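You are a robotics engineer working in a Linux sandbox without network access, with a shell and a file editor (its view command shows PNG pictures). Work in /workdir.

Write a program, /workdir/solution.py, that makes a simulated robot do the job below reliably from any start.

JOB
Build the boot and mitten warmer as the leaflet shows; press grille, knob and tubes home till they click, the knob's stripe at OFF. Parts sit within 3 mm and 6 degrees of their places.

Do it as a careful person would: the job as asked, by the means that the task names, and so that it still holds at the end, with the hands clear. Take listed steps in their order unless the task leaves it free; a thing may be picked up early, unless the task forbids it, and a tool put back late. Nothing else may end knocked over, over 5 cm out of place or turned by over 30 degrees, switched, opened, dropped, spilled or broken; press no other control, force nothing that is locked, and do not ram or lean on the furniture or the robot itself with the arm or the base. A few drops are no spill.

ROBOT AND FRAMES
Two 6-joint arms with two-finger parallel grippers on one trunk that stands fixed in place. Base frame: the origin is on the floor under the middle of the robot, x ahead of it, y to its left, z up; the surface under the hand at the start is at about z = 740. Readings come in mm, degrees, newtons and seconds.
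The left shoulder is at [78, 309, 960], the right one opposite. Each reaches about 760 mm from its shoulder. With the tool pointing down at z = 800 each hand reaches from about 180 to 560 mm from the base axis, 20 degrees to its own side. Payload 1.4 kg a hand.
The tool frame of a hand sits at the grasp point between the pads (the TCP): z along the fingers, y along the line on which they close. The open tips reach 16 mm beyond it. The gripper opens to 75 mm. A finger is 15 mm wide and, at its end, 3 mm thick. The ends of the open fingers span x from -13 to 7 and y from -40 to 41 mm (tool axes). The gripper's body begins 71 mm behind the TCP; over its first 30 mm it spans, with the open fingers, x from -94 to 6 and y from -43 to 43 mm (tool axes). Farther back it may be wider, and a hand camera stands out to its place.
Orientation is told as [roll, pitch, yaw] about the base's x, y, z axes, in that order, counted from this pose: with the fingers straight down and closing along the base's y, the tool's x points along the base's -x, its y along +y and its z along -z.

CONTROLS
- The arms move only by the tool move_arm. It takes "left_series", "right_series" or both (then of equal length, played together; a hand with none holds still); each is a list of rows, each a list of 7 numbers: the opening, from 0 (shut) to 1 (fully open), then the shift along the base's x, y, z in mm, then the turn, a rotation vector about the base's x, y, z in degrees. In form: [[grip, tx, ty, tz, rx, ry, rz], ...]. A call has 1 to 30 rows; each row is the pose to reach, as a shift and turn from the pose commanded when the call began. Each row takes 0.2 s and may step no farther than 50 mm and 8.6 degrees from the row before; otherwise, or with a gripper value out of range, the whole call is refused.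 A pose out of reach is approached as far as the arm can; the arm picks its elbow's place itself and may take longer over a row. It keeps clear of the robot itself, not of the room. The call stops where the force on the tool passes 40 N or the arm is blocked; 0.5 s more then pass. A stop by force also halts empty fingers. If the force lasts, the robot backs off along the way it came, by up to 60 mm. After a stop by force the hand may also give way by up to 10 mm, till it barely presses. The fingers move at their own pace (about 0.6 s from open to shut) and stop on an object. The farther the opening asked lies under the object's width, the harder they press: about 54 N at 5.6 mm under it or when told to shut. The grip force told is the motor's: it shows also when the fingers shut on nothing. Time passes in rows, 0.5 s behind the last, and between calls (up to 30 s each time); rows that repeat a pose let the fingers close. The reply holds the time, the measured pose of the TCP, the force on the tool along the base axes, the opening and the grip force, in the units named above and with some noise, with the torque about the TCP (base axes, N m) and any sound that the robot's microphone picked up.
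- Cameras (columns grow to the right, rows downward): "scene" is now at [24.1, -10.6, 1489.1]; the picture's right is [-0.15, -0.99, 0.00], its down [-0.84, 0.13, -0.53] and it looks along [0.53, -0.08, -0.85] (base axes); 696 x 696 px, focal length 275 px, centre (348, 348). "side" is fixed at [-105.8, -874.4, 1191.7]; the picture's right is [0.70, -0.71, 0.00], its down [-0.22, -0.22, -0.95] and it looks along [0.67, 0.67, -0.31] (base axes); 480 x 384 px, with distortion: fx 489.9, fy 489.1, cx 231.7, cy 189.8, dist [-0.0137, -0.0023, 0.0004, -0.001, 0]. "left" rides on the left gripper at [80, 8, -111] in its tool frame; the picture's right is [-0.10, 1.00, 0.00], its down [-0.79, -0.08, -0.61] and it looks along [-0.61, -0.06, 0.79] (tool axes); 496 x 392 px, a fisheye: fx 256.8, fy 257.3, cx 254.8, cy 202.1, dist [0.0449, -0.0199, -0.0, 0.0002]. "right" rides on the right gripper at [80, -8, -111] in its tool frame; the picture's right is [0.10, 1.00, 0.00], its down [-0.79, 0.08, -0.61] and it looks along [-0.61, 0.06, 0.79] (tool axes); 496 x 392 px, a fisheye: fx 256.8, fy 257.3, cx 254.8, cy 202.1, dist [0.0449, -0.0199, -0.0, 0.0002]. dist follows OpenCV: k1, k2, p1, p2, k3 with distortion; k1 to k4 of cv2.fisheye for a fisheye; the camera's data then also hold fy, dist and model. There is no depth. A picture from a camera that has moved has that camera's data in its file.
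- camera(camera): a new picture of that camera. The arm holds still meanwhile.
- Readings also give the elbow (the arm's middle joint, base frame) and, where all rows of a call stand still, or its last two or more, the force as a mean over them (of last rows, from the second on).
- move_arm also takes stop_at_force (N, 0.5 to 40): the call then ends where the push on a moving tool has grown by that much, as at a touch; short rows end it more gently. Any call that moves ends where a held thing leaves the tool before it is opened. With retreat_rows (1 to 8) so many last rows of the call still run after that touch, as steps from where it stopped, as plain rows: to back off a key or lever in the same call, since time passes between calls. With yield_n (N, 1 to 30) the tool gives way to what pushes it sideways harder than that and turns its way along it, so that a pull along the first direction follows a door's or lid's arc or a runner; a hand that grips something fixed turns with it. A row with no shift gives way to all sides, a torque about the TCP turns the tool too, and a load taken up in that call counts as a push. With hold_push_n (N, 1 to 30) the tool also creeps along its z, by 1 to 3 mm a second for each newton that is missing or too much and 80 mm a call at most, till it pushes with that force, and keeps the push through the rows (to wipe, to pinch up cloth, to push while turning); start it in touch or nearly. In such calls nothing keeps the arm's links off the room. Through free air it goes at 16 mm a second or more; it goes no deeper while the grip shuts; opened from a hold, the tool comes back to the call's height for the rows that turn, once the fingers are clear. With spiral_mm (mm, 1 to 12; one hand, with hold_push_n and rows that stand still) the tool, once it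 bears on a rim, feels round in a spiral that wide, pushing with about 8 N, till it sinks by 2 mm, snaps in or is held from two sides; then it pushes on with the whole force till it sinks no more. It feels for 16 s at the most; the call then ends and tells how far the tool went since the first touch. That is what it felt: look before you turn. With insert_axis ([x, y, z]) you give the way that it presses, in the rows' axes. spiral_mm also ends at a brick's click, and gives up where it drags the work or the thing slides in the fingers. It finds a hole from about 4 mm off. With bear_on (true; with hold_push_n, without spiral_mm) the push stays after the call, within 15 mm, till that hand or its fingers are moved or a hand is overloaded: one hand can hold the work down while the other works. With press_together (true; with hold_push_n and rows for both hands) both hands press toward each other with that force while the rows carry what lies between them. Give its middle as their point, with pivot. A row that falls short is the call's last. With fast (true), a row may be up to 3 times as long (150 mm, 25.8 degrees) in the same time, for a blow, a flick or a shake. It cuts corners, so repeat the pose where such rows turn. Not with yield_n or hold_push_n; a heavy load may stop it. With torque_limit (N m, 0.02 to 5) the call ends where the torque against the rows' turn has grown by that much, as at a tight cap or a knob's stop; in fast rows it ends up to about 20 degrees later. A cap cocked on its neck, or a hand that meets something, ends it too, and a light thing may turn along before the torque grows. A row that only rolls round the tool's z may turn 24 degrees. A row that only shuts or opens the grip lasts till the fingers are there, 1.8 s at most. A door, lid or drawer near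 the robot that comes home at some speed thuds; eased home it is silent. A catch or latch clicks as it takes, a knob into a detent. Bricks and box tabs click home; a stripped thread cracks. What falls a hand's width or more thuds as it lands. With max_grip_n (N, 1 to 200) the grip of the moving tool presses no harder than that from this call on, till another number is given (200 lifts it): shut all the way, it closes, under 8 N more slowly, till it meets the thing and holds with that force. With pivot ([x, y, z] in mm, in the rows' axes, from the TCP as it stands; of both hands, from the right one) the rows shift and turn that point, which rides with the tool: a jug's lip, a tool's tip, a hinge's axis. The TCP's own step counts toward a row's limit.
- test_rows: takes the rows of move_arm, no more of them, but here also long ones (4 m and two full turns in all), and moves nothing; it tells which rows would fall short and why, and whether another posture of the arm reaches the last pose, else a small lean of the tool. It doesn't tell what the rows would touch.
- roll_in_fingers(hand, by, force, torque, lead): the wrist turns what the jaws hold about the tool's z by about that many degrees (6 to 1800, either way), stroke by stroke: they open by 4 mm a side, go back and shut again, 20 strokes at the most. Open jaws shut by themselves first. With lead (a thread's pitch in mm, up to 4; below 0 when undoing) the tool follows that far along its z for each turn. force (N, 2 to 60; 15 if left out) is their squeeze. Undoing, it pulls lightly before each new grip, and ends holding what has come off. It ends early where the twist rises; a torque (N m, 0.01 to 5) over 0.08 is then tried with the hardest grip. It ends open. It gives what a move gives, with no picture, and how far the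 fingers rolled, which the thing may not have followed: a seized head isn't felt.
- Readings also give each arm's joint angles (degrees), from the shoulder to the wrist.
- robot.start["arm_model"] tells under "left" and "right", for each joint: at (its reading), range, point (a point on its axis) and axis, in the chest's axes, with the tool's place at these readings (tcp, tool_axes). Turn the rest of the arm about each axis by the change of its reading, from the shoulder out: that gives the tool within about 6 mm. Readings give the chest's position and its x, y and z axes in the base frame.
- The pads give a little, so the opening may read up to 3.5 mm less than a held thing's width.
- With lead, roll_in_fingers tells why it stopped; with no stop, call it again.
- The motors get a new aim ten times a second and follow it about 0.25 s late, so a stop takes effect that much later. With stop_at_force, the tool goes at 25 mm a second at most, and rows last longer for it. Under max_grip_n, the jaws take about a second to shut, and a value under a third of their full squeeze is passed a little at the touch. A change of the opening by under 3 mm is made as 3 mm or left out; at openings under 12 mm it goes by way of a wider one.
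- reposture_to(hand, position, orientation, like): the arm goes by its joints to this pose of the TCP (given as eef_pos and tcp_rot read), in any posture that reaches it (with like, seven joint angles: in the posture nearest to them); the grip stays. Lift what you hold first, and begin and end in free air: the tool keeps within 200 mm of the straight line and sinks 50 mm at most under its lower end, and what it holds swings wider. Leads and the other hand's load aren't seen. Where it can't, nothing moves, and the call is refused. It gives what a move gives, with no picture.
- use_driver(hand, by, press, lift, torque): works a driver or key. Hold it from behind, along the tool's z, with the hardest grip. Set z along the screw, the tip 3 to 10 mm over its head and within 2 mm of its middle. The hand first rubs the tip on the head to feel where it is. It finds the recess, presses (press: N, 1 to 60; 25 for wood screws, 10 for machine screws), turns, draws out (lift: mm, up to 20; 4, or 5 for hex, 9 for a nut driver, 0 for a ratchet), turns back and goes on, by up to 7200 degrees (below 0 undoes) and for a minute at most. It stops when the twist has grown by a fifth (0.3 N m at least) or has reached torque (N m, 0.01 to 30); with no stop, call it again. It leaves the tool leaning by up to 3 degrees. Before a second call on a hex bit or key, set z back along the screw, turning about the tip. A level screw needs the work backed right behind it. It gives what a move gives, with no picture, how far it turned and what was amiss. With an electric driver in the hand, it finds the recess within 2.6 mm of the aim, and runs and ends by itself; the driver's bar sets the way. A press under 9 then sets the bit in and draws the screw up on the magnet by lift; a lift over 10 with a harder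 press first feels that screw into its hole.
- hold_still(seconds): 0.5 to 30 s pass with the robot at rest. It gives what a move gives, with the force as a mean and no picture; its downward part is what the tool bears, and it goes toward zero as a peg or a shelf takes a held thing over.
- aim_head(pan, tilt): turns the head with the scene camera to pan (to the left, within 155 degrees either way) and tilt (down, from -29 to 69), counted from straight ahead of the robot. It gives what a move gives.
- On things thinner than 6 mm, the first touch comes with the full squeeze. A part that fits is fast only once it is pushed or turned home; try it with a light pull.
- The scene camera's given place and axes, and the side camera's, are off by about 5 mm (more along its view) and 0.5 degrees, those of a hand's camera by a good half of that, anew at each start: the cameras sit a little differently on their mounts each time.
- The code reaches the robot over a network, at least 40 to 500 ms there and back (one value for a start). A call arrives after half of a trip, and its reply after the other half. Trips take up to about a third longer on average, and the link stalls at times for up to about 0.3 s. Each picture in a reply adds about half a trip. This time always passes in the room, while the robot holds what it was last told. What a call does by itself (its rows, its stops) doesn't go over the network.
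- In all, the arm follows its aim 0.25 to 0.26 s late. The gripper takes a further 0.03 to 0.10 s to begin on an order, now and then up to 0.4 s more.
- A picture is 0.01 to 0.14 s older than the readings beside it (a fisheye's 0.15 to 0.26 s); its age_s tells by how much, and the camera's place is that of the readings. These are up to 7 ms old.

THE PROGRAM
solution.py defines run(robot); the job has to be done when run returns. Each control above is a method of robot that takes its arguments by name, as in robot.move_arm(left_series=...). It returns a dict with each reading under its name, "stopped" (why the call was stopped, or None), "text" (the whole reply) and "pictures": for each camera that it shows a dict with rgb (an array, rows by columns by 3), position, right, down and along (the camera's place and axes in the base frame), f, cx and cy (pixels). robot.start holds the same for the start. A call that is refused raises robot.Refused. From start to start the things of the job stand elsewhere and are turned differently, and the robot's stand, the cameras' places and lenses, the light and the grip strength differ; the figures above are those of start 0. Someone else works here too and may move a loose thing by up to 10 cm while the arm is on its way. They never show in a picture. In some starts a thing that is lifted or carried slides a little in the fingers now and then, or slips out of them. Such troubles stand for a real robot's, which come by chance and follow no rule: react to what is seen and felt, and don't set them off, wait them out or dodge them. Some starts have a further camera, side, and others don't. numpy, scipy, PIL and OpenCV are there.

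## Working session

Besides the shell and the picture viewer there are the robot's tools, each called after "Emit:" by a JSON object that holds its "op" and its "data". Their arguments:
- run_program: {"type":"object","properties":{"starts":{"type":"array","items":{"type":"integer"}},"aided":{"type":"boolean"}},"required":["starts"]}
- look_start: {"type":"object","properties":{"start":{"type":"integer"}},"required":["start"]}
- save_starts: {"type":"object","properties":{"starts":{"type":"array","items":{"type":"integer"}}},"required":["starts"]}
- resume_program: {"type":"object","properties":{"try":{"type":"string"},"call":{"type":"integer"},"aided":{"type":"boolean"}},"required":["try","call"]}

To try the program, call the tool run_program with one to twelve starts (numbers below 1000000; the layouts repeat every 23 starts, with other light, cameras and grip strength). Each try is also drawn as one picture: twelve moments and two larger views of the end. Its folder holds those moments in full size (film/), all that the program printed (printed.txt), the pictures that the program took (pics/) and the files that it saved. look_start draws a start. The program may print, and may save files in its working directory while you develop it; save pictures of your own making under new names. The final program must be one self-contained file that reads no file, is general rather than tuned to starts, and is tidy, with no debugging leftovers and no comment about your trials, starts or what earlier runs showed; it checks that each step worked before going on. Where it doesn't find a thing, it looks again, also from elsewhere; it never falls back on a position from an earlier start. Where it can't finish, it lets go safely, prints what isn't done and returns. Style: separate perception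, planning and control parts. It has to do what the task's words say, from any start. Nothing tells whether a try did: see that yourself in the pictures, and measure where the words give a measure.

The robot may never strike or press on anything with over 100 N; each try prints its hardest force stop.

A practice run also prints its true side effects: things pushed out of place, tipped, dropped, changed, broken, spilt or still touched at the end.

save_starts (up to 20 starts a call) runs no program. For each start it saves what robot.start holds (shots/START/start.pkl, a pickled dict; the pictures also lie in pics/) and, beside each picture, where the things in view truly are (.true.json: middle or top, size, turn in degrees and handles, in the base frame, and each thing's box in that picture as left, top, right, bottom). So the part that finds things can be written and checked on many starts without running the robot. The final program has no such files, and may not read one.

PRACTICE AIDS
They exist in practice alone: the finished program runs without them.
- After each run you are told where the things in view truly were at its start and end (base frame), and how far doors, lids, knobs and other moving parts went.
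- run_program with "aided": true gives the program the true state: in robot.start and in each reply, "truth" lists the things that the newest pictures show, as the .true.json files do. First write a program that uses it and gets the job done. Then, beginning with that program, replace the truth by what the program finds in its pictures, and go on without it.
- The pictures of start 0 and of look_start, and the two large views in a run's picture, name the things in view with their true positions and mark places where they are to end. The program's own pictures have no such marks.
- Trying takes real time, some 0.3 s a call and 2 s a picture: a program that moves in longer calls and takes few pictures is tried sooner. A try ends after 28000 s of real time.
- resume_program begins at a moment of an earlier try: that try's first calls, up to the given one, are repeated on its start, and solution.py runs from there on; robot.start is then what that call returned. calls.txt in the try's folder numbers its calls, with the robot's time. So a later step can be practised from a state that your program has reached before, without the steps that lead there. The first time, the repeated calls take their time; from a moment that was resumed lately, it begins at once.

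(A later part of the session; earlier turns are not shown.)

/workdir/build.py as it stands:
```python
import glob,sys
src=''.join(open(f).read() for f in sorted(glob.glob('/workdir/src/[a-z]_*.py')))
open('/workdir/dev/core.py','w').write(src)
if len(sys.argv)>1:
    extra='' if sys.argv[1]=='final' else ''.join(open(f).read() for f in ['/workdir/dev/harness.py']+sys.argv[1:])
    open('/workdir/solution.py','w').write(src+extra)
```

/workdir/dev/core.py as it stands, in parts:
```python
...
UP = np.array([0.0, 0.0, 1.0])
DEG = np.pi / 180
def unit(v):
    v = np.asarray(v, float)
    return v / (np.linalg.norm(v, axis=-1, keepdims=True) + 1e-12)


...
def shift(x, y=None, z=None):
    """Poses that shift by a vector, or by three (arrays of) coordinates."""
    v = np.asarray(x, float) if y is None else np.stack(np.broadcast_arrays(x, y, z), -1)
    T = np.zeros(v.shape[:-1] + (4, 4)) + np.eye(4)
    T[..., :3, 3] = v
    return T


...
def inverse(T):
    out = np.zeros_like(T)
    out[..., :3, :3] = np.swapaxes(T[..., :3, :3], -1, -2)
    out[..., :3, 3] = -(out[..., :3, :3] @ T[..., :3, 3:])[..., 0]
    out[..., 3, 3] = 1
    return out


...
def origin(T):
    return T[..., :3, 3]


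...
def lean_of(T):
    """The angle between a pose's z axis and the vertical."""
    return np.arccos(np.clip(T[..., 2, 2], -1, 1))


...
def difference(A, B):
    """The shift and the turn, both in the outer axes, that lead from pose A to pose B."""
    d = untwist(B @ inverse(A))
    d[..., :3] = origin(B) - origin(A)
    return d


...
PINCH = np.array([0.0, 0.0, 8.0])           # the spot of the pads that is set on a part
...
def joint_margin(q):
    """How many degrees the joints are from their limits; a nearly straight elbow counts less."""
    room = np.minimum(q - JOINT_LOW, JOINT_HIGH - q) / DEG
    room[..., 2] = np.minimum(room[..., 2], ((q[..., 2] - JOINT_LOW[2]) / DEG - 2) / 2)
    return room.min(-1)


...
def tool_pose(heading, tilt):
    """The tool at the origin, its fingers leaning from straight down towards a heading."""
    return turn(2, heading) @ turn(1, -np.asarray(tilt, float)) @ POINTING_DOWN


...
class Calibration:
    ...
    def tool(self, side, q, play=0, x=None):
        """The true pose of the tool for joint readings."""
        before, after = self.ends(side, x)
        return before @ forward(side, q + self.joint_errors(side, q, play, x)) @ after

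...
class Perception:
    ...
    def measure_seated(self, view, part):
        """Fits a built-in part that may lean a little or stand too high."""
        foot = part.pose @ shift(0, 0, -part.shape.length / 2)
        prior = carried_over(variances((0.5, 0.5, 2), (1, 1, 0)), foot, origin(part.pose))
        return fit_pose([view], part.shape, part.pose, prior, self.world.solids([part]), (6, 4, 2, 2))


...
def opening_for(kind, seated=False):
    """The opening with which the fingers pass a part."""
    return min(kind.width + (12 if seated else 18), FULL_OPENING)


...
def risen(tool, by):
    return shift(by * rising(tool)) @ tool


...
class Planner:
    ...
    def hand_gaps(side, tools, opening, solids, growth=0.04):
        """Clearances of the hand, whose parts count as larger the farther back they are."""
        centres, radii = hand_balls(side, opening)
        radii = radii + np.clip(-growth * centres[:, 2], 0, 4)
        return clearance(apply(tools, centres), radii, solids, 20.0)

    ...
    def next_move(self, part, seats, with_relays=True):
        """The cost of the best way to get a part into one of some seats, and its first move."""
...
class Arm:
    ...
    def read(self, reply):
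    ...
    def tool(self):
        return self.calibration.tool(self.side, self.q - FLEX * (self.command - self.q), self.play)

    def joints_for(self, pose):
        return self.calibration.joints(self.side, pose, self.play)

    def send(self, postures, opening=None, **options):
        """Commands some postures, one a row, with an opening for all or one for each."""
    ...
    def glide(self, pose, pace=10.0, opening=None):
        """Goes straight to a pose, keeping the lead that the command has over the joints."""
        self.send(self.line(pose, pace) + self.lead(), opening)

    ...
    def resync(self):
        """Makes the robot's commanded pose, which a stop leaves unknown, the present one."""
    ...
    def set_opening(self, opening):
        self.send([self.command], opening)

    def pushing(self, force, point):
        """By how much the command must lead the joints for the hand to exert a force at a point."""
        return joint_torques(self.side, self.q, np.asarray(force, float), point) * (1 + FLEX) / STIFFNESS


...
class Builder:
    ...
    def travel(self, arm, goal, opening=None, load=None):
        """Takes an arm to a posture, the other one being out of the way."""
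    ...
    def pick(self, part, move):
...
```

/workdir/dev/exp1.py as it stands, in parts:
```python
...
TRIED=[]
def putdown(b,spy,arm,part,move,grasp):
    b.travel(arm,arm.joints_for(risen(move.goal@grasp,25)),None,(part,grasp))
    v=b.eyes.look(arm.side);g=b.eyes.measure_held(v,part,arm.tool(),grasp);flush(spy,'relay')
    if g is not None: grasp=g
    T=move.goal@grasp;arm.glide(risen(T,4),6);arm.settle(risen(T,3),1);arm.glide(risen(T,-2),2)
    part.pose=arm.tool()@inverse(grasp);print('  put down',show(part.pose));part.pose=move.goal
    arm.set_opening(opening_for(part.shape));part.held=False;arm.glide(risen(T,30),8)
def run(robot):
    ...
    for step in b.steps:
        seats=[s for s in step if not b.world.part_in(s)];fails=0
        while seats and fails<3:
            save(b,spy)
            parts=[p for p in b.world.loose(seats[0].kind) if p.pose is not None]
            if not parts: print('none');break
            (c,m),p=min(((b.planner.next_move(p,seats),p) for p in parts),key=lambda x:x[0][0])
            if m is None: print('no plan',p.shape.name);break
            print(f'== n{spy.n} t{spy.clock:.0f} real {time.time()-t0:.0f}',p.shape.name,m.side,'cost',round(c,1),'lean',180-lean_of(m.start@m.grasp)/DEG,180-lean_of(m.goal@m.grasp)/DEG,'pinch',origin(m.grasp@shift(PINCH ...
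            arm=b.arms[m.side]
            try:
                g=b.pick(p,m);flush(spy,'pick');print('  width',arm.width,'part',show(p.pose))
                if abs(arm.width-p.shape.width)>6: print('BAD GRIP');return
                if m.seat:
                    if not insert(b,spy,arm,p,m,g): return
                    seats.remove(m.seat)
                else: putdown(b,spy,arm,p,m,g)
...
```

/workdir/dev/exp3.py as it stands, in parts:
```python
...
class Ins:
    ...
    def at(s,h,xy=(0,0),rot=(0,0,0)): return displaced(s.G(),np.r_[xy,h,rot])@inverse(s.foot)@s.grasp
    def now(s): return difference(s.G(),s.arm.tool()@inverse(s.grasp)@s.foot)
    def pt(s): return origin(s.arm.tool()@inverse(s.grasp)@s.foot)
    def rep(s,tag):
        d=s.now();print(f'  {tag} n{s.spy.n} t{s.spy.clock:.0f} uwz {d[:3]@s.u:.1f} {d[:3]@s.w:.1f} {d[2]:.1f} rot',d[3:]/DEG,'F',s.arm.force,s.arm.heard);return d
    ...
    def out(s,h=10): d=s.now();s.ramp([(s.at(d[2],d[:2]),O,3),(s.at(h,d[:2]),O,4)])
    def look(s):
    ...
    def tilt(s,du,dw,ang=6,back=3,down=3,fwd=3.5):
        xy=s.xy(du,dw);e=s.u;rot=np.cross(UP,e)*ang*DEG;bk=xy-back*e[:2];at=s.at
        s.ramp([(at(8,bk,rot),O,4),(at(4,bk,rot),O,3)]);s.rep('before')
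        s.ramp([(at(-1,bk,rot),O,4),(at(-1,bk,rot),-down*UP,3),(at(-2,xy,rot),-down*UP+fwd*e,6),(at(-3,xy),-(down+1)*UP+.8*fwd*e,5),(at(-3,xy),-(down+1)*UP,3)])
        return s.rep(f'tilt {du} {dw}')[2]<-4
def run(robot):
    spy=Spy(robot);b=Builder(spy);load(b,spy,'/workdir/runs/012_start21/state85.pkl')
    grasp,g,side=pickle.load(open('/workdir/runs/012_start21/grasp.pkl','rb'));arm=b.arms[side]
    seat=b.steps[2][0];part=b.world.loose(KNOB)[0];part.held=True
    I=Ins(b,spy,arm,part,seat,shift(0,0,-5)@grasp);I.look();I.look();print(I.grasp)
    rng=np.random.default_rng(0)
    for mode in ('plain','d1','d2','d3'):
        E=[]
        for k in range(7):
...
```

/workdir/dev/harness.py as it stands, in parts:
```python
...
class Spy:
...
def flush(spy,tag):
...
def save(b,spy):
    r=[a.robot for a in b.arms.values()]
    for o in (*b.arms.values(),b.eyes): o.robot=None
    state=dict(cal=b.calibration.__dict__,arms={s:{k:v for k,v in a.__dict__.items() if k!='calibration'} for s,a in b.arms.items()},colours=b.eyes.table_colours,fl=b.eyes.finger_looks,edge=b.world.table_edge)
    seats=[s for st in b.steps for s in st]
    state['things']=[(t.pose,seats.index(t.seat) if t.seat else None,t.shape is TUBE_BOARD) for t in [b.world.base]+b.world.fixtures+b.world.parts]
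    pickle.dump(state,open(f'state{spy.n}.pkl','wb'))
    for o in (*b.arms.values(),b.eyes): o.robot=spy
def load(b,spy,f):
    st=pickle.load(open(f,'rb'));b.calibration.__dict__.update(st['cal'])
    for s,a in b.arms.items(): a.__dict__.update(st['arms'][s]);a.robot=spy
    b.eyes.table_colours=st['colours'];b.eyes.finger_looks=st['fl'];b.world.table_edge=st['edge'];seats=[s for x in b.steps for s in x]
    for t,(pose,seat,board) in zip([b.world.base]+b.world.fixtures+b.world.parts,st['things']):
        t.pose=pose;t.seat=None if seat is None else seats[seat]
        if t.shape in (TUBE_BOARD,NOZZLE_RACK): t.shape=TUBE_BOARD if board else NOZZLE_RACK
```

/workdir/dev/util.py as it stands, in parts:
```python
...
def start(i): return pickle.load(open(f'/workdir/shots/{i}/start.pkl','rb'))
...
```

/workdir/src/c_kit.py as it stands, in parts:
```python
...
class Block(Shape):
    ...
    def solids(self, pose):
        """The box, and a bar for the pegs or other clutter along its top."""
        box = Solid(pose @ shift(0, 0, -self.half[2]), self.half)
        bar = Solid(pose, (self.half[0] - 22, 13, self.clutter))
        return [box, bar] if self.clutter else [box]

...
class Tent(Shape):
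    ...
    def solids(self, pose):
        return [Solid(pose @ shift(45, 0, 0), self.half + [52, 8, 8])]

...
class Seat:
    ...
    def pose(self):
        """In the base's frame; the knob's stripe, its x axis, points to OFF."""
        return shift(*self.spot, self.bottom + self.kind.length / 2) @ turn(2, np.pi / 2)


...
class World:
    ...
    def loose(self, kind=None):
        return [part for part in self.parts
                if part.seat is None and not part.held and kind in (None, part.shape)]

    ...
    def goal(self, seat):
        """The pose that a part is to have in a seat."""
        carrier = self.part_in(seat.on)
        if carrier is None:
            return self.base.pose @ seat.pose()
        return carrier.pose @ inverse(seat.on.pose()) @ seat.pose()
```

```bash
cd /workdir
python - <<'E'
s=open('/workdir/dev/exp3.py').read()
s=s[:s.index('def run(robot)')]
open('/workdir/dev/ins.py','w').write(s)
E
cat > dev/exp4.py <<'E'
AD=np.array([1,1,-1,1,1,1])*DEG
def sweep(I,keys,dither=0.5,circle=None):
    arm=I.arm;q=[arm.command[None]]
    for T,F,n in keys: q.append(np.linspace(q[-1][-1],arm.joints_for(T)+arm.pushing(F,I.pt())+arm.bias,n+1)[1:])
    q=np.concatenate(q[1:]);n=len(q);env=np.clip(np.arange(n)[::-1]/3,0,1)
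    q=q+dither*(env*(-1)**np.arange(n))[:,None]*AD
    if circle:
        a=np.arange(n)*2*np.pi/6;env=np.clip(np.arange(n)[::-1]/2,0,1)
        q=q+np.array([arm.pushing(circle*e*np.array([np.cos(x),np.sin(x),0]),I.pt()) for x,e in zip(a,env)])
    arm.send(q)
def hover(I,T):
    sweep(I,[(T,O,3),(T,O,6)]);I.arm.bias=I.arm.bias+.6*(I.arm.joints_for(T)-I.arm.q)
def trialW(I,du,dw,down=3,amps=(1,1.4,1.8,2.2,2.6)):
    xy=I.xy(du,dw);hover(I,I.at(7,xy))
    sweep(I,[(I.at(-1,xy),O,6),(I.at(-1,xy),-down*UP,5)]);d=I.rep(f'TRIAL {du} {dw} touch');d0=d
    if d[2]<-3: return 'direct'
    for a in amps:
        sweep(I,[(I.at(-1,xy),-down*UP,14)],0,a);d=I.rep(f'    circle {a}')
        if d[2]<-3: return f'circle {a}'
        if np.linalg.norm(d[:2]-xy)>6: break
    return None
def fingerpress(b,spy,arm,part,opening,forces,tilt=8):
    top=part.pose@shift(0,0,part.shape.length/2);best=None
    for hd in np.arange(-90,91,15):
        T=shift(origin(top))@tool_pose(hd*DEG,-tilt*DEG)@shift(0,0,-16)
        q=arm.joints_for(T);m=joint_margin(q)
        g=b.planner.hand_gaps(arm.side,T[None],opening,b.world.solids([part]))[0]
        c=min(m,25)+min(g,10)-abs(q[5])/DEG/10
        if best is None or c>best[0]: best=(c,T,m)
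    T=best[1];print('  press pose margin',best[2],arm.joints_for(T)/DEG)
    b.travel(arm,arm.joints_for(shift(0,0,15)@T),opening)
    class P: pass
    P.arm=arm;P.pt=lambda:origin(top)
    hover(P,shift(0,0,8)@T);sweep(P,[(shift(0,0,-1)@T,O,6),(shift(0,0,-1)@T,-3*UP,4)])
    arm.heard.clear()
    for F in forces:
        try: sweep(P,[(T,-F*UP,3)],0)
        except Blocked as e: print(e);arm.resync();break
        d=difference(T,arm.tool());print(f'  fpress {F} n{spy.n}',d[:3],d[3:]/DEG,'F',arm.force,arm.heard)
        if arm.heard: break
    sweep(P,[(T,O,4),(shift(0,0,15)@T,O,4)],0);print('   after',arm.heard)
    return T,P
def fetch(b,spy,kind,seats):
    while True:
        parts=[p for p in b.world.loose(kind) if p.pose is not None]
        (c,m),p=min(((b.planner.next_move(p,seats),p) for p in parts),key=lambda x:x[0][0])
        print(f'== n{spy.n} t{spy.clock:.0f}',p.shape.name,m.side,'cost',round(c,1),'lean',180-lean_of(m.start@m.grasp)/DEG,180-lean_of(m.goal@m.grasp)/DEG,'pinch',origin(m.grasp@shift(PINCH)),m.seat and m.seat.spot)
        arm=b.arms[m.side];g=b.pick(p,m);flush(spy,'pick');print('  width',arm.width)
        if m.seat: break
        putdown(b,spy,arm,p,m,g)
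    I=Ins(b,spy,arm,p,m.seat,g,inverse(b.world.goal(m.seat))@m.goal);arm.bias=np.zeros(6)
    b.travel(arm,arm.joints_for(I.at(12)),None,(p,g));hover(I,I.at(9));I.look();hover(I,I.at(9));return I
def finish(I):
    b,arm,part,seat=I.b,I.arm,I.part,I.seat
    d=I.now();sweep(I,[(I.at(-seat.depth,d[:2]),O,8),(I.at(-seat.depth,d[:2]),-4*UP,8)]);d=I.rep('down')
    sweep(I,[(I.at(d[2],d[:2]),O,6)]);I.rep('eased')
    arm.set_opening(opening_for(part.shape,True));I.rep('opened');part.held=False;part.seat=seat;part.pose=b.world.goal(seat)@I.spin
    arm.glide(risen(arm.tool(),seat.depth+12),6);v=b.eyes.look(arm.side);f=b.eyes.measure_seated(v,part);flush(I.spy,'seated');print('   heard',arm.heard)
def series(I,offs):
    res=[]
    for du,dw in offs:
        res.append((du,dw,trialW(I,du,dw),list(I.arm.heard)));I.arm.heard.clear();I.out()
    print('RESULTS',res);I.look()
    for k in range(6):
        if trialW(I,0,0): break
        I.out();I.look()
        if I.tilt(0,0): break
        I.out()
    finish(I)
def run(robot):
    spy=Spy(robot);b=Builder(spy);load(b,spy,'/workdir/runs/013_start21/state117.pkl')
    offs=((0,0),(2.5,0),(-2.5,0),(0,2.5),(0,-2.5),(3,3),(-3,-3))
    for st in (4,6):
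        I=fetch(b,spy,b.steps[st][0].kind,b.steps[st]);series(I,offs);save(b,spy);arm=I.arm
        T,P=fingerpress(b,spy,arm,I.part,20,(6,9,12,14,16,18,20,22,24,26,28,30));save(b,spy)
        # lateral load
        arm.set_opening(45);T2=shift(0,0,-10)@T;hover(P,shift(0,0,8)@T);sweep(P,[(T2,O,5)],0);e=unit(T[:3,1]*[1,1,0]);arm.heard.clear()
        for F in (1,2,3,4,5,6):
            sweep(P,[(shift(6.5*e)@T2,F*e,3)],0);print(f'  side {F}',difference(T2,arm.tool())[:3]@e,arm.force@e,arm.heard)
            if arm.heard: break
        sweep(P,[(T2,O,5),(shift(0,0,15)@T,O,5)],0)
        if arm.heard: fingerpress(b,spy,arm,I.part,20,(6,9,12,14,16,18,20,22,24,26,28,30))
        save(b,spy)
        J=fetch(b,spy,b.steps[st+1][0].kind,[s for s in b.steps[st+1] if s.on is I.seat]);series(J,offs);save(b,spy)
E
python - <<'E'
s=open('/workdir/dev/exp1.py').read()
open('/workdir/dev/ins.py','a').write(s[s.index('def putdown'):s.index('def run(robot)')])
E
python build.py dev/ins.py dev/exp4.py; ls runs/013_start21/*.pkl; tail -2 runs/013_start21/calls.txt
```

```text
runs/013_start21/calls.pkl
runs/013_start21/state117.pkl
225 521.4 s move_arm
226 521.6 s camera
```

Emit:
{"op": "resume_program", "data": {"try": "013_start21", "call": 226}}

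```text
start 21: the program ran to its end; ended at 1113 s after 259 calls; force stops 0; side effects: md head long1 on the floor; picture: runs/014_start21/film.png
truly, at the start (base frame, mm): blower base middle [468.0, 27.0, 773.0], turned -89.0 degrees; fan impeller middle [366.0, 245.0, 753.0], turned 126.0 degrees; charcoal cartridge middle [408.0, -286.0, 760.0], turned 120.0 degrees; charcoal cartridge middle [368.0, -208.0, 760.0], turned 153.0 degrees; boot nozzle middle [511.0, -431.0, 774.0], turned 22.0 degrees; mitten nozzle middle [458.0, -214.0, 779.0], turned 103.0 degrees; mitten nozzle middle [633.0, -355.0, 779.0], turned 157.0 degrees; boot nozzle middle [411.0, -456.0, 774.0], turned -68.0 degrees; long air tube middle [385.0, 457.0, 756.0], turned -180.0 degrees; short air tube middle [498.0, 268.0, 762.0], turned 48.0 degrees; short air tube middle [627.0, 210.0, 762.0], turned -132.0 degrees; long air tube middle [709.0, 363.0, 756.0], turned -17.0 degrees; fan grille middle [366.0, 358.0, 750.0], turned 93.0 degrees; timer knob middle [578.0, -476.0, 749.0], turned 158.0 degrees; nozzle rack middle [550.0, -270.0, 749.0], turned -90.0 degrees; tube board middle [569.0, 341.0, 753.0], turned -93.0 degrees
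truly, at the end (base frame, mm): blower base middle [468.0, 27.0, 773.0], turned -89.0 degrees; fan impeller middle [366.0, 245.0, 753.0], turned 126.0 degrees; charcoal cartridge middle [408.0, -286.0, 760.0], turned 120.0 degrees; charcoal cartridge middle [368.0, -208.0, 760.0], turned 153.0 degrees; boot nozzle middle [511.0, -431.0, 774.0], turned 22.0 degrees; mitten nozzle middle [505.0, 65.0, 887.0], turned 156.0 degrees; mitten nozzle middle [633.0, -355.0, 779.0], turned 157.0 degrees; boot nozzle middle [474.0, 426.0, 24.0], turned -58.0 degrees; long air tube middle [478.0, 226.0, 756.0], turned 60.0 degrees; short air tube middle [482.0, 263.0, 756.0], turned 57.0 degrees; short air tube middle [505.0, 65.0, 821.0], turned 16.0 degrees; long air tube middle [709.0, 363.0, 756.0], turned -17.0 degrees; fan grille middle [366.0, 358.0, 750.0], turned 93.0 degrees; timer knob middle [435.0, -78.0, 805.0], turned -89.0 degrees; tube board middle [569.0, 341.0, 753.0], turned -93.0 degrees; leaflet middle [839.0, 178.0, 873.0], turned -103.0 degrees
] []
  fpress 28 n204 [ -15.5   39.6 -103.1] [14.3  8.   1.8] F [0.7 0.  0.8] []
  fpress 30 n205 [ -16.3   41.9 -109.3] [15.3  8.6  1.8] F [-11.2   2.4   0.4] []
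   after []
  side 1 13.456578501651009 -4.3999999999956 []
  side 2 18.564877030741876 -4.4999999999955 []
  side 3 26.171401199844272 10.999999999988999 []
  side 4 32.05393117202027 -3.5999999999964 []
  side 5 38.8168567094528 -3.5999999999964 []
  side 6 45.700407718152064 7.099999999992899 []
== n216 t1015 boot nozzle right cost 2.8 lean 45.038133422858124 45.0 pinch [ 0.   0.  -0.3] (-111.0, 38.0)
   fit boot nozzle sup 0.67 vis 1.00 moved [ 0.6  0.1 -2.4 -0.2 -0.2 -0. ]
  width 44.0
   fit boot nozzle sup 0.84 vis 0.58 moved [-0.3 -0.3  0.4  1.8 -1.8  0. ]
   fit long tube sup 0.11 vis 0.60 moved [ 1.3 -0.1  1.1  0.   1.  -0. ]
  in hand change [ 0.1  0.  -0.6 -0.  -2.6 -0. ]
  TRIAL 0 0 touch n232 t1051 uwz 14.2 0.5 -22.9 rot [-3.1  3.3 -0.1] F [5.8 6.6 1. ] []
  TRIAL 2.5 0 touch n235 t1058 uwz 15.7 2.1 -21.0 rot [-2.9  2.8 -0.5] F [-5.5 -5.3 -2.8] []
  TRIAL -2.5 0 touch n238 t1066 uwz 11.4 0.6 -26.4 rot [-3.3  3.2 -0.2] F [-2.4 -1.5  0. ] []
  TRIAL 0 2.5 touch n241 t1074 uwz 13.7 0.5 -27.5 rot [-3.1  3.6 -0. ] F [-10.4 -10.2  -3.4] []
  TRIAL 0 -2.5 touch n244 t1081 uwz 16.3 -2.8 -30.5 rot [-3.7  3.5  0. ] F [-6.  -6.4 -2.5] []
  TRIAL 3 3 touch n247 t1089 uwz 14.5 5.0 -23.2 rot [-2.8  2.9 -0.2] F [10.2 11.1  3.3] []
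  TRIAL -3 -3 touch n250 t1096 uwz 15.3 -2.6 -30.5 rot [-3.4  3.5  0.1] F [-11.6 -11.5  -3.9] []
RESULTS [(0, 0, 'direct', []), (2.5, 0, 'direct', []), (-2.5, 0, 'direct', []), (0, 2.5, 'direct', []), (0, -2.5, 'direct', []), (3, 3, 'direct', []), (-3, -3, 'direct', [])]
   fit boot nozzle sup 0.88 vis 0.58 moved [ 0.1  0.1 -0.2  0.1  0.1  0. ]
   fit long tube sup 0.19 vis 0.65 moved [ 1.8 -0.7  0.5  0.4  1.2  0. ]
  in hand change [ 0.  -0.   0.2 -0.1 -0.   0.1]
  TRIAL 0 0 touch n254 t1104 uwz 14.2 1.5 -22.8 rot [-2.9  3.1 -0.1] F [ 4.2  4.3 -0.1] []
  down n255 t1108 uwz 34.6 2.0 -48.1 rot [-3.7  3.9 -0.4] F [3.5 2.9 0.9] []
  eased n256 t1110 uwz 36.2 3.0 -51.8 rot [-0.3  0.3 -0.2] F [ 7.   6.4 -0.1] []
  opened n257 t1111 uwz 36.5 3.3 -51.2 rot [-0.4  0.2 -0.3] F [ 2.3  2.  -0.2] []
   TEXT 258 None ["right joints allow a turn about the tool's z of: [120.0, -120.0]", 'heard: thud, thud, thud']
   fit Plate sup 0.98 vis 0.21 moved [-1.2 -0.4  0.3  0.2  0.4  0.3]
   fit boot nozzle sup 0.24 vis 0.73 moved [ 0.5 -0.4  0.8  0.5  0.6 -0. ]
   heard ['thud, thud, thud']
```

```bash
cd /workdir && cut -c1-200 runs/014_start21/printed.txt | grep -v "fit Plate" | head -175
```

```text
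== n0 t0 short tube left cost 3.7 lean 48.61817740314231 42.0 pinch [ 0.  0. 12.] (-37.0, 38.0)
   fit short tube sup 0.49 vis 0.76 moved [-8.6  8.6  6.2  6.6  5.8  0.6]
  width 30.8
   fit short tube sup 0.90 vis 0.57 moved [ -0.6  -0.5 -10.3   0.2   0.9  -0. ]
  in hand change [-6.6  0.6  7.9 -0.7 -0.1 -0.6]
  TRIAL 0 0 touch n17 t558 uwz -3.2 0.4 -10.5 rot [ 1.3 -0.3 -0.2] F [-0.6 -1.1  1.9] []
  TRIAL 2.5 0 touch n20 t565 uwz 3.6 1.8 3.0 rot [-0.5 -0.3 -0.2] F [-5.1  0.8  4.4] []
      circle 1 n21 t568 uwz 3.1 2.9 4.0 rot [-0.8 -0.7 -0.1] F [10.9 -1.5  2. ] []
      circle 1.4 n22 t572 uwz 3.8 2.9 3.0 rot [-0.7 -0.6 -0.1] F [4.4 0.  5.2] []
      circle 1.8 n23 t576 uwz 5.3 2.5 3.4 rot [-1.  -0.6 -0.4] F [9.  0.6 3. ] []
      circle 2.2 n24 t579 uwz 5.8 3.2 3.5 rot [-1.2 -0.7 -0.2] F [ 4.9 -0.6  2.6] []
      circle 2.6 n25 t583 uwz 8.1 4.8 3.5 rot [-0.9 -0.9 -0.2] F [11.9 -2.   2.1] []
  TRIAL -2.5 0 touch n28 t590 uwz -2.9 0.2 -8.1 rot [ 0.9 -0.2 -0.4] F [ 6.2 -1.9  1.3] []
  TRIAL 0 2.5 touch n31 t598 uwz -1.4 4.4 3.3 rot [-0.3 -0.6 -0. ] F [-1.7  1.   3.3] []
      circle 1 n32 t601 uwz -1.9 6.1 3.4 rot [-0.6 -0.9  0.1] F [-10.2   0.2   2.6] []
      circle 1.4 n33 t605 uwz -0.3 7.0 3.4 rot [-0.6 -1.2 -0.2] F [ 2.1 -0.5  3.9] []
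      circle 1.8 n34 t608 uwz 1.3 8.1 3.9 rot [-0.9 -1.2 -0.1] F [9.8 0.  4.5] []
      circle 2.2 n35 t612 uwz -3.3 -0.2 -11.6 rot [ 1.3  0.3 -0.2] F [5.7 0.4 0.7] []
  TRIAL 0 -2.5 touch n38 t619 uwz -1.0 -1.6 -9.8 rot [ 1.3 -0.5 -0.1] F [-8.2  0.4  1.7] []
  TRIAL 3 3 touch n41 t627 uwz 4.5 6.2 4.0 rot [-0.2 -0.7 -0.1] F [ 8.2 -0.4  3.2] []
      circle 1 n42 t631 uwz 5.2 5.1 3.4 rot [-0.5 -0.3 -0.1] F [-1.2  0.9  4.7] []
      circle 1.4 n43 t634 uwz 5.9 5.3 3.4 rot [-0.6 -0.4  0.1] F [-0.2  0.6  3.5] []
      circle 1.8 n44 t638 uwz 5.7 3.2 3.2 rot [-0.8 -0.1 -0.1] F [3.  0.  3.4] []
      circle 2.2 n45 t641 uwz 7.0 3.2 2.9 rot [-1.2  0.  -0.3] F [ 0.3 -0.1  2.6] []
      circle 2.6 n46 t645 uwz 6.5 9.1 3.3 rot [-0.9 -1.2 -0.1] F [ 2.8 -0.7  2.3] []
  TRIAL -3 -3 touch n49 t652 uwz -3.0 -0.9 -5.4 rot [ 0.8 -0.5 -0.1] F [-4.6 -0.6  1.3] []
RESULTS [(0, 0, 'direct', []), (2.5, 0, None, []), (-2.5, 0, 'direct', []), (0, 2.5, 'circle 2.2', []), (0, -2.5, 'direct', []), (3, 3, None, []), (-3, -3, 'direct', [])]
   fit short tube sup 0.75 vis 0.56 moved [-0.3 -2.6 -1.9 -2.8  0.4 -0. ]
  in hand change [ 0.7 -0.1  3.2  0.   2.8 -0. ]
  TRIAL 0 0 touch n53 t660 uwz -1.4 3.7 1.6 rot [ 0.4 -0.9 -0.2] F [ 2.8 -1.2  2. ] []
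      circle 1 n54 t664 uwz 0.8 3.9 1.7 rot [-0.1 -0.9 -0.3] F [ 0.3 -0.1  2.2] []
      circle 1.4 n55 t667 uwz 2.4 -0.3 -3.6 rot [ 0.1 -0.1 -0.6] F [-6.1 -1.3  1.1] []
  down n56 t671 uwz 2.9 -0.3 -17.5 rot [ 0.1  0.1 -0.1] F [-0.9 -0.2  5.6] []
  eased n57 t673 uwz 3.9 -0.5 -17.1 rot [-0.3  0.3  0.1] F [-0.5 -1.1 -1. ] []
  opened n58 t674 uwz 4.0 0.1 -16.7 rot [-0.3  0.3 -0.1] F [-0.3  0.4 -0.3] []
   fit short tube sup 0.78 vis 1.00 moved [-0.2 -0.1  0.6  0.1 -0.2  0. ]
   heard []
  press pose margin 5.274694796963483 [19.5 60.2 38.4 82.7 81.4 95.9]
  fpress 6 n64 [ 6.3 -0.6  0.5] [ 0.3 -1.7  0. ] F [ 4.6 -1.6  5.5] []
  fpress 9 n65 [ 7.5  0.5 -0.1] [ 0.5 -2.1 -0.1] F [ 2.5 -1.2  8. ] []
  fpress 12 n66 [8.1 0.9 0.3] [ 0.7 -2.3 -0. ] F [ 3.6 -0.5 11.8] []
  fpress 14 n67 [ 6.8  0.7 -0.2] [ 1.  -2.3 -0.2] F [-11.7   5.9   9.7] []
  fpress 16 n68 [8.6 1.  0.5] [ 1.  -2.6 -0.4] F [ 2.4 -0.3 15.7] []
  fpress 18 n69 [8.5 0.4 0.8] [ 1.  -2.7 -0.4] F [ 6.1 -1.9 17.6] []
  fpress 20 n70 [8.6 1.2 0.7] [ 1.2 -2.6 -0.3] F [-4.9  0.7 18.4] []
  fpress 22 n71 [9.2 1.8 1. ] [ 1.5 -2.8 -0.4] F [-2.9  0.4 20.3] []
  fpress 24 n72 [ 8.1  2.4 -0.6] [ 1.6 -2.7 -0.4] F [ 5.  -2.9 24.1] []
  fpress 26 n73 [ 8.2  2.4 -0.5] [ 2.1 -2.5 -0.4] F [-5.4  0.6 23.1] []
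  fpress 28 n74 [ 8.4  2.3 -0.3] [ 2.1 -2.9 -0.5] F [ 3.4 -2.9 28.3] []
  fpress 30 n75 [ 7.8  2.5 -5.3] [ 2.6 -2.2 -0.7] F [-3.6 -0.4 26.9] []
   after []
  side 1 9.841666175204793 -15.563915550064998 []
  side 2 13.731952463539736 -1.0884003134271387 []
  side 3 15.738870790746153 12.840376367360179 []
  side 4 15.917928444541111 -13.75961518290177 []
  side 5 16.276575884481968 -4.541709620692233 []
  side 6 16.236702024838085 -2.9305944187866277 []
== n86 t720 mitten nozzle right cost 3.0 lean 35.17099894204074 35.00000000000003 pinch [  0.   0. -11.] (-37.0, 38.0)
   fit mitten nozzle sup 0.78 vis 1.00 moved [ 2.7 -3.2 -3.6 -0.3 -0.2 -0. ]
  width 33.6
   fit mitten nozzle sup 1.00 vis 0.41 moved [ 0.3 -0.1  1.5 -0.3  0.9 -0. ]
   fit short tube sup 0.79 vis 0.55 moved [ 0.6 -0.5  0.9 -0.3 -0.2  0. ]
  in hand change [-1.  -0.2 -1.1 -0.3  0.8  0.2]
  TRIAL 0 0 touch n101 t752 uwz 7.1 0.5 -12.8 rot [-1.2  1.8 -0. ] F [-10.3  -7.2  -2.3] ['snap']
  TRIAL 2.5 0 touch n104 t759 uwz 8.0 0.2 -13.1 rot [-0.9  1.4 -0.1] F [5.7 5.1 0.5] []
  TRIAL -2.5 0 touch n107 t767 uwz 6.2 -0.1 -15.1 rot [-1.4  2.   0. ] F [2.  2.4 1.6] []
  TRIAL 0 2.5 touch n110 t774 uwz 1.4 4.3 0.5 rot [-0.4  0.  -0.2] F [-3.9 -2.9  1.3] []
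      circle 1 n111 t778 uwz 0.9 5.4 0.8 rot [-0.1 -0.2 -0.3] F [4.8 3.8 4.1] []
      circle 1.4 n112 t781 uwz 0.1 7.0 0.7 rot [-0.1 -0.7 -0.3] F [3.6 2.6 4.5] []
      circle 1.8 n113 t785 uwz 6.0 2.1 -10.9 rot [-0.3  1.6 -0.1] F [-3.5 -2.4 -1.2] []
  TRIAL 0 -2.5 touch n116 t792 uwz 7.6 -0.1 -14.3 rot [-1.3  1.5 -0.1] F [-8.2 -6.7 -0.8] []
  TRIAL 3 3 touch n119 t800 uwz 2.6 3.1 1.4 rot [ 0.  -0.1 -0.1] F [8.3 6.8 5.6] []
      circle 1 n120 t803 uwz 7.3 -0.1 -13.8 rot [-0.3  1.6  0.2] F [3.5 3.1 1.1] []
  TRIAL -3 -3 touch n123 t811 uwz -4.6 -3.2 1.1 rot [ 0.5 -0.3 -0.2] F [3.5 4.5 3.2] []
      circle 1 n124 t814 uwz -5.8 -4.0 0.7 rot [ 0.7 -0.4 -0. ] F [1.1 0.  3.7] []
      circle 1.4 n125 t818 uwz -4.5 -4.4 0.3 rot [ 0.3 -0.2  0. ] F [-3.6 -3.6  2.1] []
      circle 1.8 n126 t822 uwz -5.6 -4.3 0.7 rot [ 0.1 -0.5  0. ] F [5.3 4.2 3. ] []
      circle 2.2 n127 t825 uwz -3.6 -0.9 -0.3 rot [-0.4 -0.6 -0.1] F [-8.6 -7.7 -0.2] []
      circle 2.6 n128 t828 uwz 6.5 -2.6 -15.3 rot [-1.8  2.  -0.1] F [-9.5 -7.4 -2. ] []
RESULTS [(0, 0, 'direct', ['snap']), (2.5, 0, 'direct', []), (-2.5, 0, 'direct', []), (0, 2.5, 'circle 1.8', []), (0, -2.5, 'direct', []), (3, 3, 'circle 1', []), (-3, -3, 'circle 2.6', [])]
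   fit mitten nozzle sup 0.81 vis 0.39 moved [ 0.3  0.2  0.3 -2.9  2.6  0. ]
   fit short tube sup 0.69 vis 0.53 moved [-0.7 -0.  -0.3 -0.  -0.9  0. ]
  in hand change [-0.4 -0.1 -0.1  0.5  3.8 -0.5]
  TRIAL 0 0 touch n132 t836 uwz 8.8 0.7 -13.7 rot [-1.2  1.7 -0.2] F [4.6 3.7 0.9] []
  down n133 t840 uwz 8.4 0.4 -16.7 rot [ 0.3  0.  -0.1] F [0.9 1.5 3.4] []
  eased n134 t842 uwz 7.9 1.8 -16.1 rot [ 0.3 -0.2 -0.2] F [-7.2 -5.2 -1. ] []
  opened n135 t843 uwz 7.7 1.5 -14.8 rot [ 0.3 -0.2 -0.3] F [-1.1 -0.5  0.1] []
   fit mitten nozzle sup 0.83 vis 0.77 moved [ 1.2 -0.9 -0.7  0.9  0.9  0. ]
   heard []
== n137 t845 long tube left cost 3.3 lean 48.08717425398649 42.0 pinch [0.  0.  0.5] (-111.0, 38.0)
   fit long tube sup 0.79 vis 0.72 moved [-2.8 -8.6  1.2  0.8  0.1 -3.9]
  width 30.8
   fit long tube sup 0.16 vis 0.85 moved [ 1.  -2.6 -4.3  0.7 -0.4 -0. ]
NOT SEEN IN HAND
  TRIAL 0 0 touch n154 t882 uwz -3.6 0.2 -7.8 rot [ 1.4 -0.3 -0.1] F [ 2.  -0.9  1.3] []
  TRIAL 2.5 0 touch n157 t890 uwz -2.0 -1.0 -10.0 rot [ 1.8 -0.1 -0.3] F [-7.3 -1.4 -0.2] []
  TRIAL -2.5 0 touch n160 t898 uwz -3.2 0.4 -6.8 rot [ 0.7 -0.1 -0. ] F [ 2.1 -0.4  0.2] []
  TRIAL 0 2.5 touch n163 t905 uwz -3.0 0.6 -7.3 rot [ 1.2  0.3 -0. ] F [ 7.6  1.5 -1.5] []
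  TRIAL 0 -2.5 touch n166 t913 uwz -2.6 -0.1 -5.9 rot [ 1.3 -0.6  0. ] F [-0.5 -0.5  0.6] []
  TRIAL 3 3 touch n169 t920 uwz -0.7 0.5 -9.7 rot [ 1.6  0.4 -0.2] F [4.6 0.5 0.5] []
  TRIAL -3 -3 touch n172 t928 uwz -3.0 -0.4 -6.3 rot [ 0.4 -1.2 -0.2] F [ 2.4 -1.7  2.5] []
RESULTS [(0, 0, 'direct', []), (2.5, 0, 'direct', []), (-2.5, 0, 'direct', []), (0, 2.5, 'direct', []), (0, -2.5, 'direct', []), (3, 3, 'direct', []), (-3, -3, 'direct', [])]
   fit long tube sup 0.62 vis 0.78 moved [  0.2   2.6 -10.8   2.9  -0.1   0. ]
  in hand change [-9.2 -0.2  6.3  0.1 -2.9  0.1]
  TRIAL 0 0 touch n176 t936 uwz -2.1 0.5 -2.3 rot [ 0.5 -0.1  0.2] F [4.3 2.3 3.4] []
      circle 1 n177 t939 uwz -1.7 0.7 -2.6 rot [ 0.5 -0.4  0.2] F [-0.3  0.4  0.3] []
      circle 1.4 n178 t943 uwz -0.2 1.6 -2.1 rot [ 0.  -0.6  0.2] F [3.9 0.3 2.7] []
      circle 1.8 n179 t946 uwz 0.4 1.6 -2.5 rot [-0.4 -0.7  0.4] F [ 4.3 -0.5  2. ] []
      circle 2.2 n180 t950 uwz 0.8 2.2 -2.2 rot [ 0.  -0.5  0.2] F [2.5 0.  2.5] []
      circle 2.6 n181 t953 uwz 1.0 1.7 -2.4 rot [-0.1 -0.4  0.1] F [-0.8 -0.7  1.2] []
   fit long tube sup 0.61 vis 0.82 moved [ 1.9 -4.8 -6.8 -2.5  0.1 -0.1]
  in hand change [-1.3 -2.   8.2 -0.2  2.5  0. ]
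  before n184 t958 uwz -5.8 -2.5 -0.2 rot [6.2 0.6 0.2] F [ 4.7  0.  -0.5] []
  tilt 0 0 n185 t963 uwz 0.3 -3.6 -8.8 rot [0.8 0.8 0. ] F [ 0.5 -1.1  2.1] []
  down n186 t967 uwz 4.5 -0.9 -8.8 rot [-1.3 -0.3  0.5] F [-0.1 -0.1  6.2] []
  eased n187 t968 uwz 6.7 0.6 -5.4 rot [-1.2 -0.4  0.3] F [-2.8  0.1  0.5] []
   TEXT 188 None ["left joints allow a turn about the tool's z of: [220.0, -20.0]", 'heard: thud']
  opened n188 t970 uwz 6.4 0.5 -5.7 rot [-1.1 -0.4  0.4] F [-0.4  0.3  0.1] ['thud']
   fit long tube sup 0.08 vis 0.69 moved [ 0.5 -1.2  0.5  0.9  0.4 -0. ]
   heard ['thud']
  press pose margin 8.15724668750743 [ 11.3  45.7  55.   79.8  81.5 102.8]
  fpress 6 n194 [ -4.2   6.  -22.2] [2.8 2.3 0.1] F [-8.6  1.6 -2.1] []
  fpress 9 n195 [ -6.8  10.4 -33.9] [4.3 3.4 0.2] F [ 1.5 -0.2  1.3] []
  fpress 12 n196 [ -8.4  15.1 -45.1] [5.8 4.4 0.5] F [-4.3 -0.1 -0.8] []
  fpress 14 n197 [ -9.1  18.  -52.2] [7.  5.  0.5] F [-3.1  0.5  0.1] []
  fpress 16 n198 [ -9.   21.8 -58.6] [8.2 5.1 0.7] F [ 8.  -2.6  1.3] []
  fpress 18 n199 [-11.3  24.8 -67.8] [9.4 6.2 0.7] F [-6.9  1.1 -0.2] []
  fpress 20 n200 [-10.6  26.3 -72.3] [9.7 6.2 1.1] F [ 8.5 -1.1  0.8] []
  fpress 22 n201 [-13.   30.1 -81.8] [11.2  7.2  1. ] F [-2.3 -0.1 -0.6] []
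  fpress 24 n202 [-11.9  32.6 -87.5] [12.1  7.2  1.2] F [ 1.2 -0.4  1.5] []
  fpress 26 n203 [-13.6  36.2 -95.5] [13.4  7.8  1.2] F [ 7.7 -1.1  0.3] []
  fpress 28 n204 [ -15.5   39.6 -103.1] [14.3  8.   1.8] F [0.7 0.  0.8] []
  fpress 30 n205 [ -16.3   41.9 -109.3] [15.3  8.6  1.8] F [-11.2   2.4   0.4] []
   after []
  side 1 13.456578501651009 -4.3999999999956 []
  side 2 18.564877030741876 -4.4999999999955 []
  side 3 26.171401199844272 10.999999999988999 []
  side 4 32.05393117202027 -3.5999999999964 []
  side 5 38.8168567094528 -3.5999999999964 []
  side 6 45.700407718152064 7.099999999992899 []
== n216 t1015 boot nozzle right cost 2.8 lean 45.038133422858124 45.0 pinch [ 0.   0.  -0.3] (-111.0, 38.0)
   fit boot nozzle sup 0.67 vis 1.00 moved [ 0.6  0.1 -2.4 -0.2 -0.2 -0. ]
  width 44.0
   fit boot nozzle sup 0.84 vis 0.58 moved [-0.3 -0.3  0.4  1.8 -1.8  0. ]
   fit long tube sup 0.11 vis 0.60 moved [ 1.3 -0.1  1.1  0.   1.  -0. ]
  in hand change [ 0.1  0.  -0.6 -0.  -2.6 -0. ]
  TRIAL 0 0 touch n232 t1051 uwz 14.2 0.5 -22.9 rot [-3.1  3.3 -0.1] F [5.8 6.6 1. ] []
  TRIAL 2.5 0 touch n235 t1058 uwz 15.7 2.1 -21.0 rot [-2.9  2.8 -0.5] F [-5.5 -5.3 -2.8] []
  TRIAL -2.5 0 touch n238 t1066 uwz 11.4 0.6 -26.4 rot [-3.3  3.2 -0.2] F [-2.4 -1.5  0. ] []
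  TRIAL 0 2.5 touch n241 t1074 uwz 13.7 0.5 -27.5 rot [-3.1  3.6 -0. ] F [-10.4 -10.2  -3.4] []
  TRIAL 0 -2.5 touch n244 t1081 uwz 16.3 -2.8 -30.5 rot [-3.7  3.5  0. ] F [-6.  -6.4 -2.5] []
  TRIAL 3 3 touch n247 t1089 uwz 14.5 5.0 -23.2 rot [-2.8  2.9 -0.2] F [10.2 11.1  3.3] []
  TRIAL -3 -3 touch n250 t1096 uwz 15.3 -2.6 -30.5 rot [-3.4  3.5  0.1] F [-11.6 -11.5  -3.9] []
RESULTS [(0, 0, 'direct', []), (2.5, 0, 'direct', []), (-2.5, 0, 'direct', []), (0, 2.5, 'direct', []), (0, -2.5, 'direct', []), (3, 3, 'direct', []), (-3, -3, 'direct', [])]
   fit boot nozzle sup 0.88 vis 0.58 moved [ 0.1  0.1 -0.2  0.1  0.1  0. ]
   fit long tube sup 0.19 vis 0.65 moved [ 1.8 -0.7  0.5  0.4  1.2  0. ]
  in hand change [ 0.  -0.   0.2 -0.1 -0.   0.1]
  TRIAL 0 0 touch n254 t1104 uwz 14.2 1.5 -22.8 rot [-2.9  3.1 -0.1] F [ 4.2  4.3 -0.1] []
  down n255 t1108 uwz 34.6 2.0 -48.1 rot [-3.7  3.9 -0.4] F [3.5 2.9 0.9] []
  eased n256 t1110 uwz 36.2 3.0 -51.8 rot [-0.3  0.3 -0.2] F [ 7.   6.4 -0.1] []
  opened n257 t1111 uwz 36.5 3.3 -51.2 rot [-0.4  0.2 -0.3] F [ 2.3  2.  -0.2] []
   TEXT 258 None ["right joints allow a turn about the tool's z of: [120.0, -120.0]", 'heard: thud, thud, thud']
   fit boot nozzle sup 0.24 vis 0.73 moved [ 0.5 -0.4  0.8  0.5  0.6 -0. ]
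   heard ['thud, thud, thud']
```

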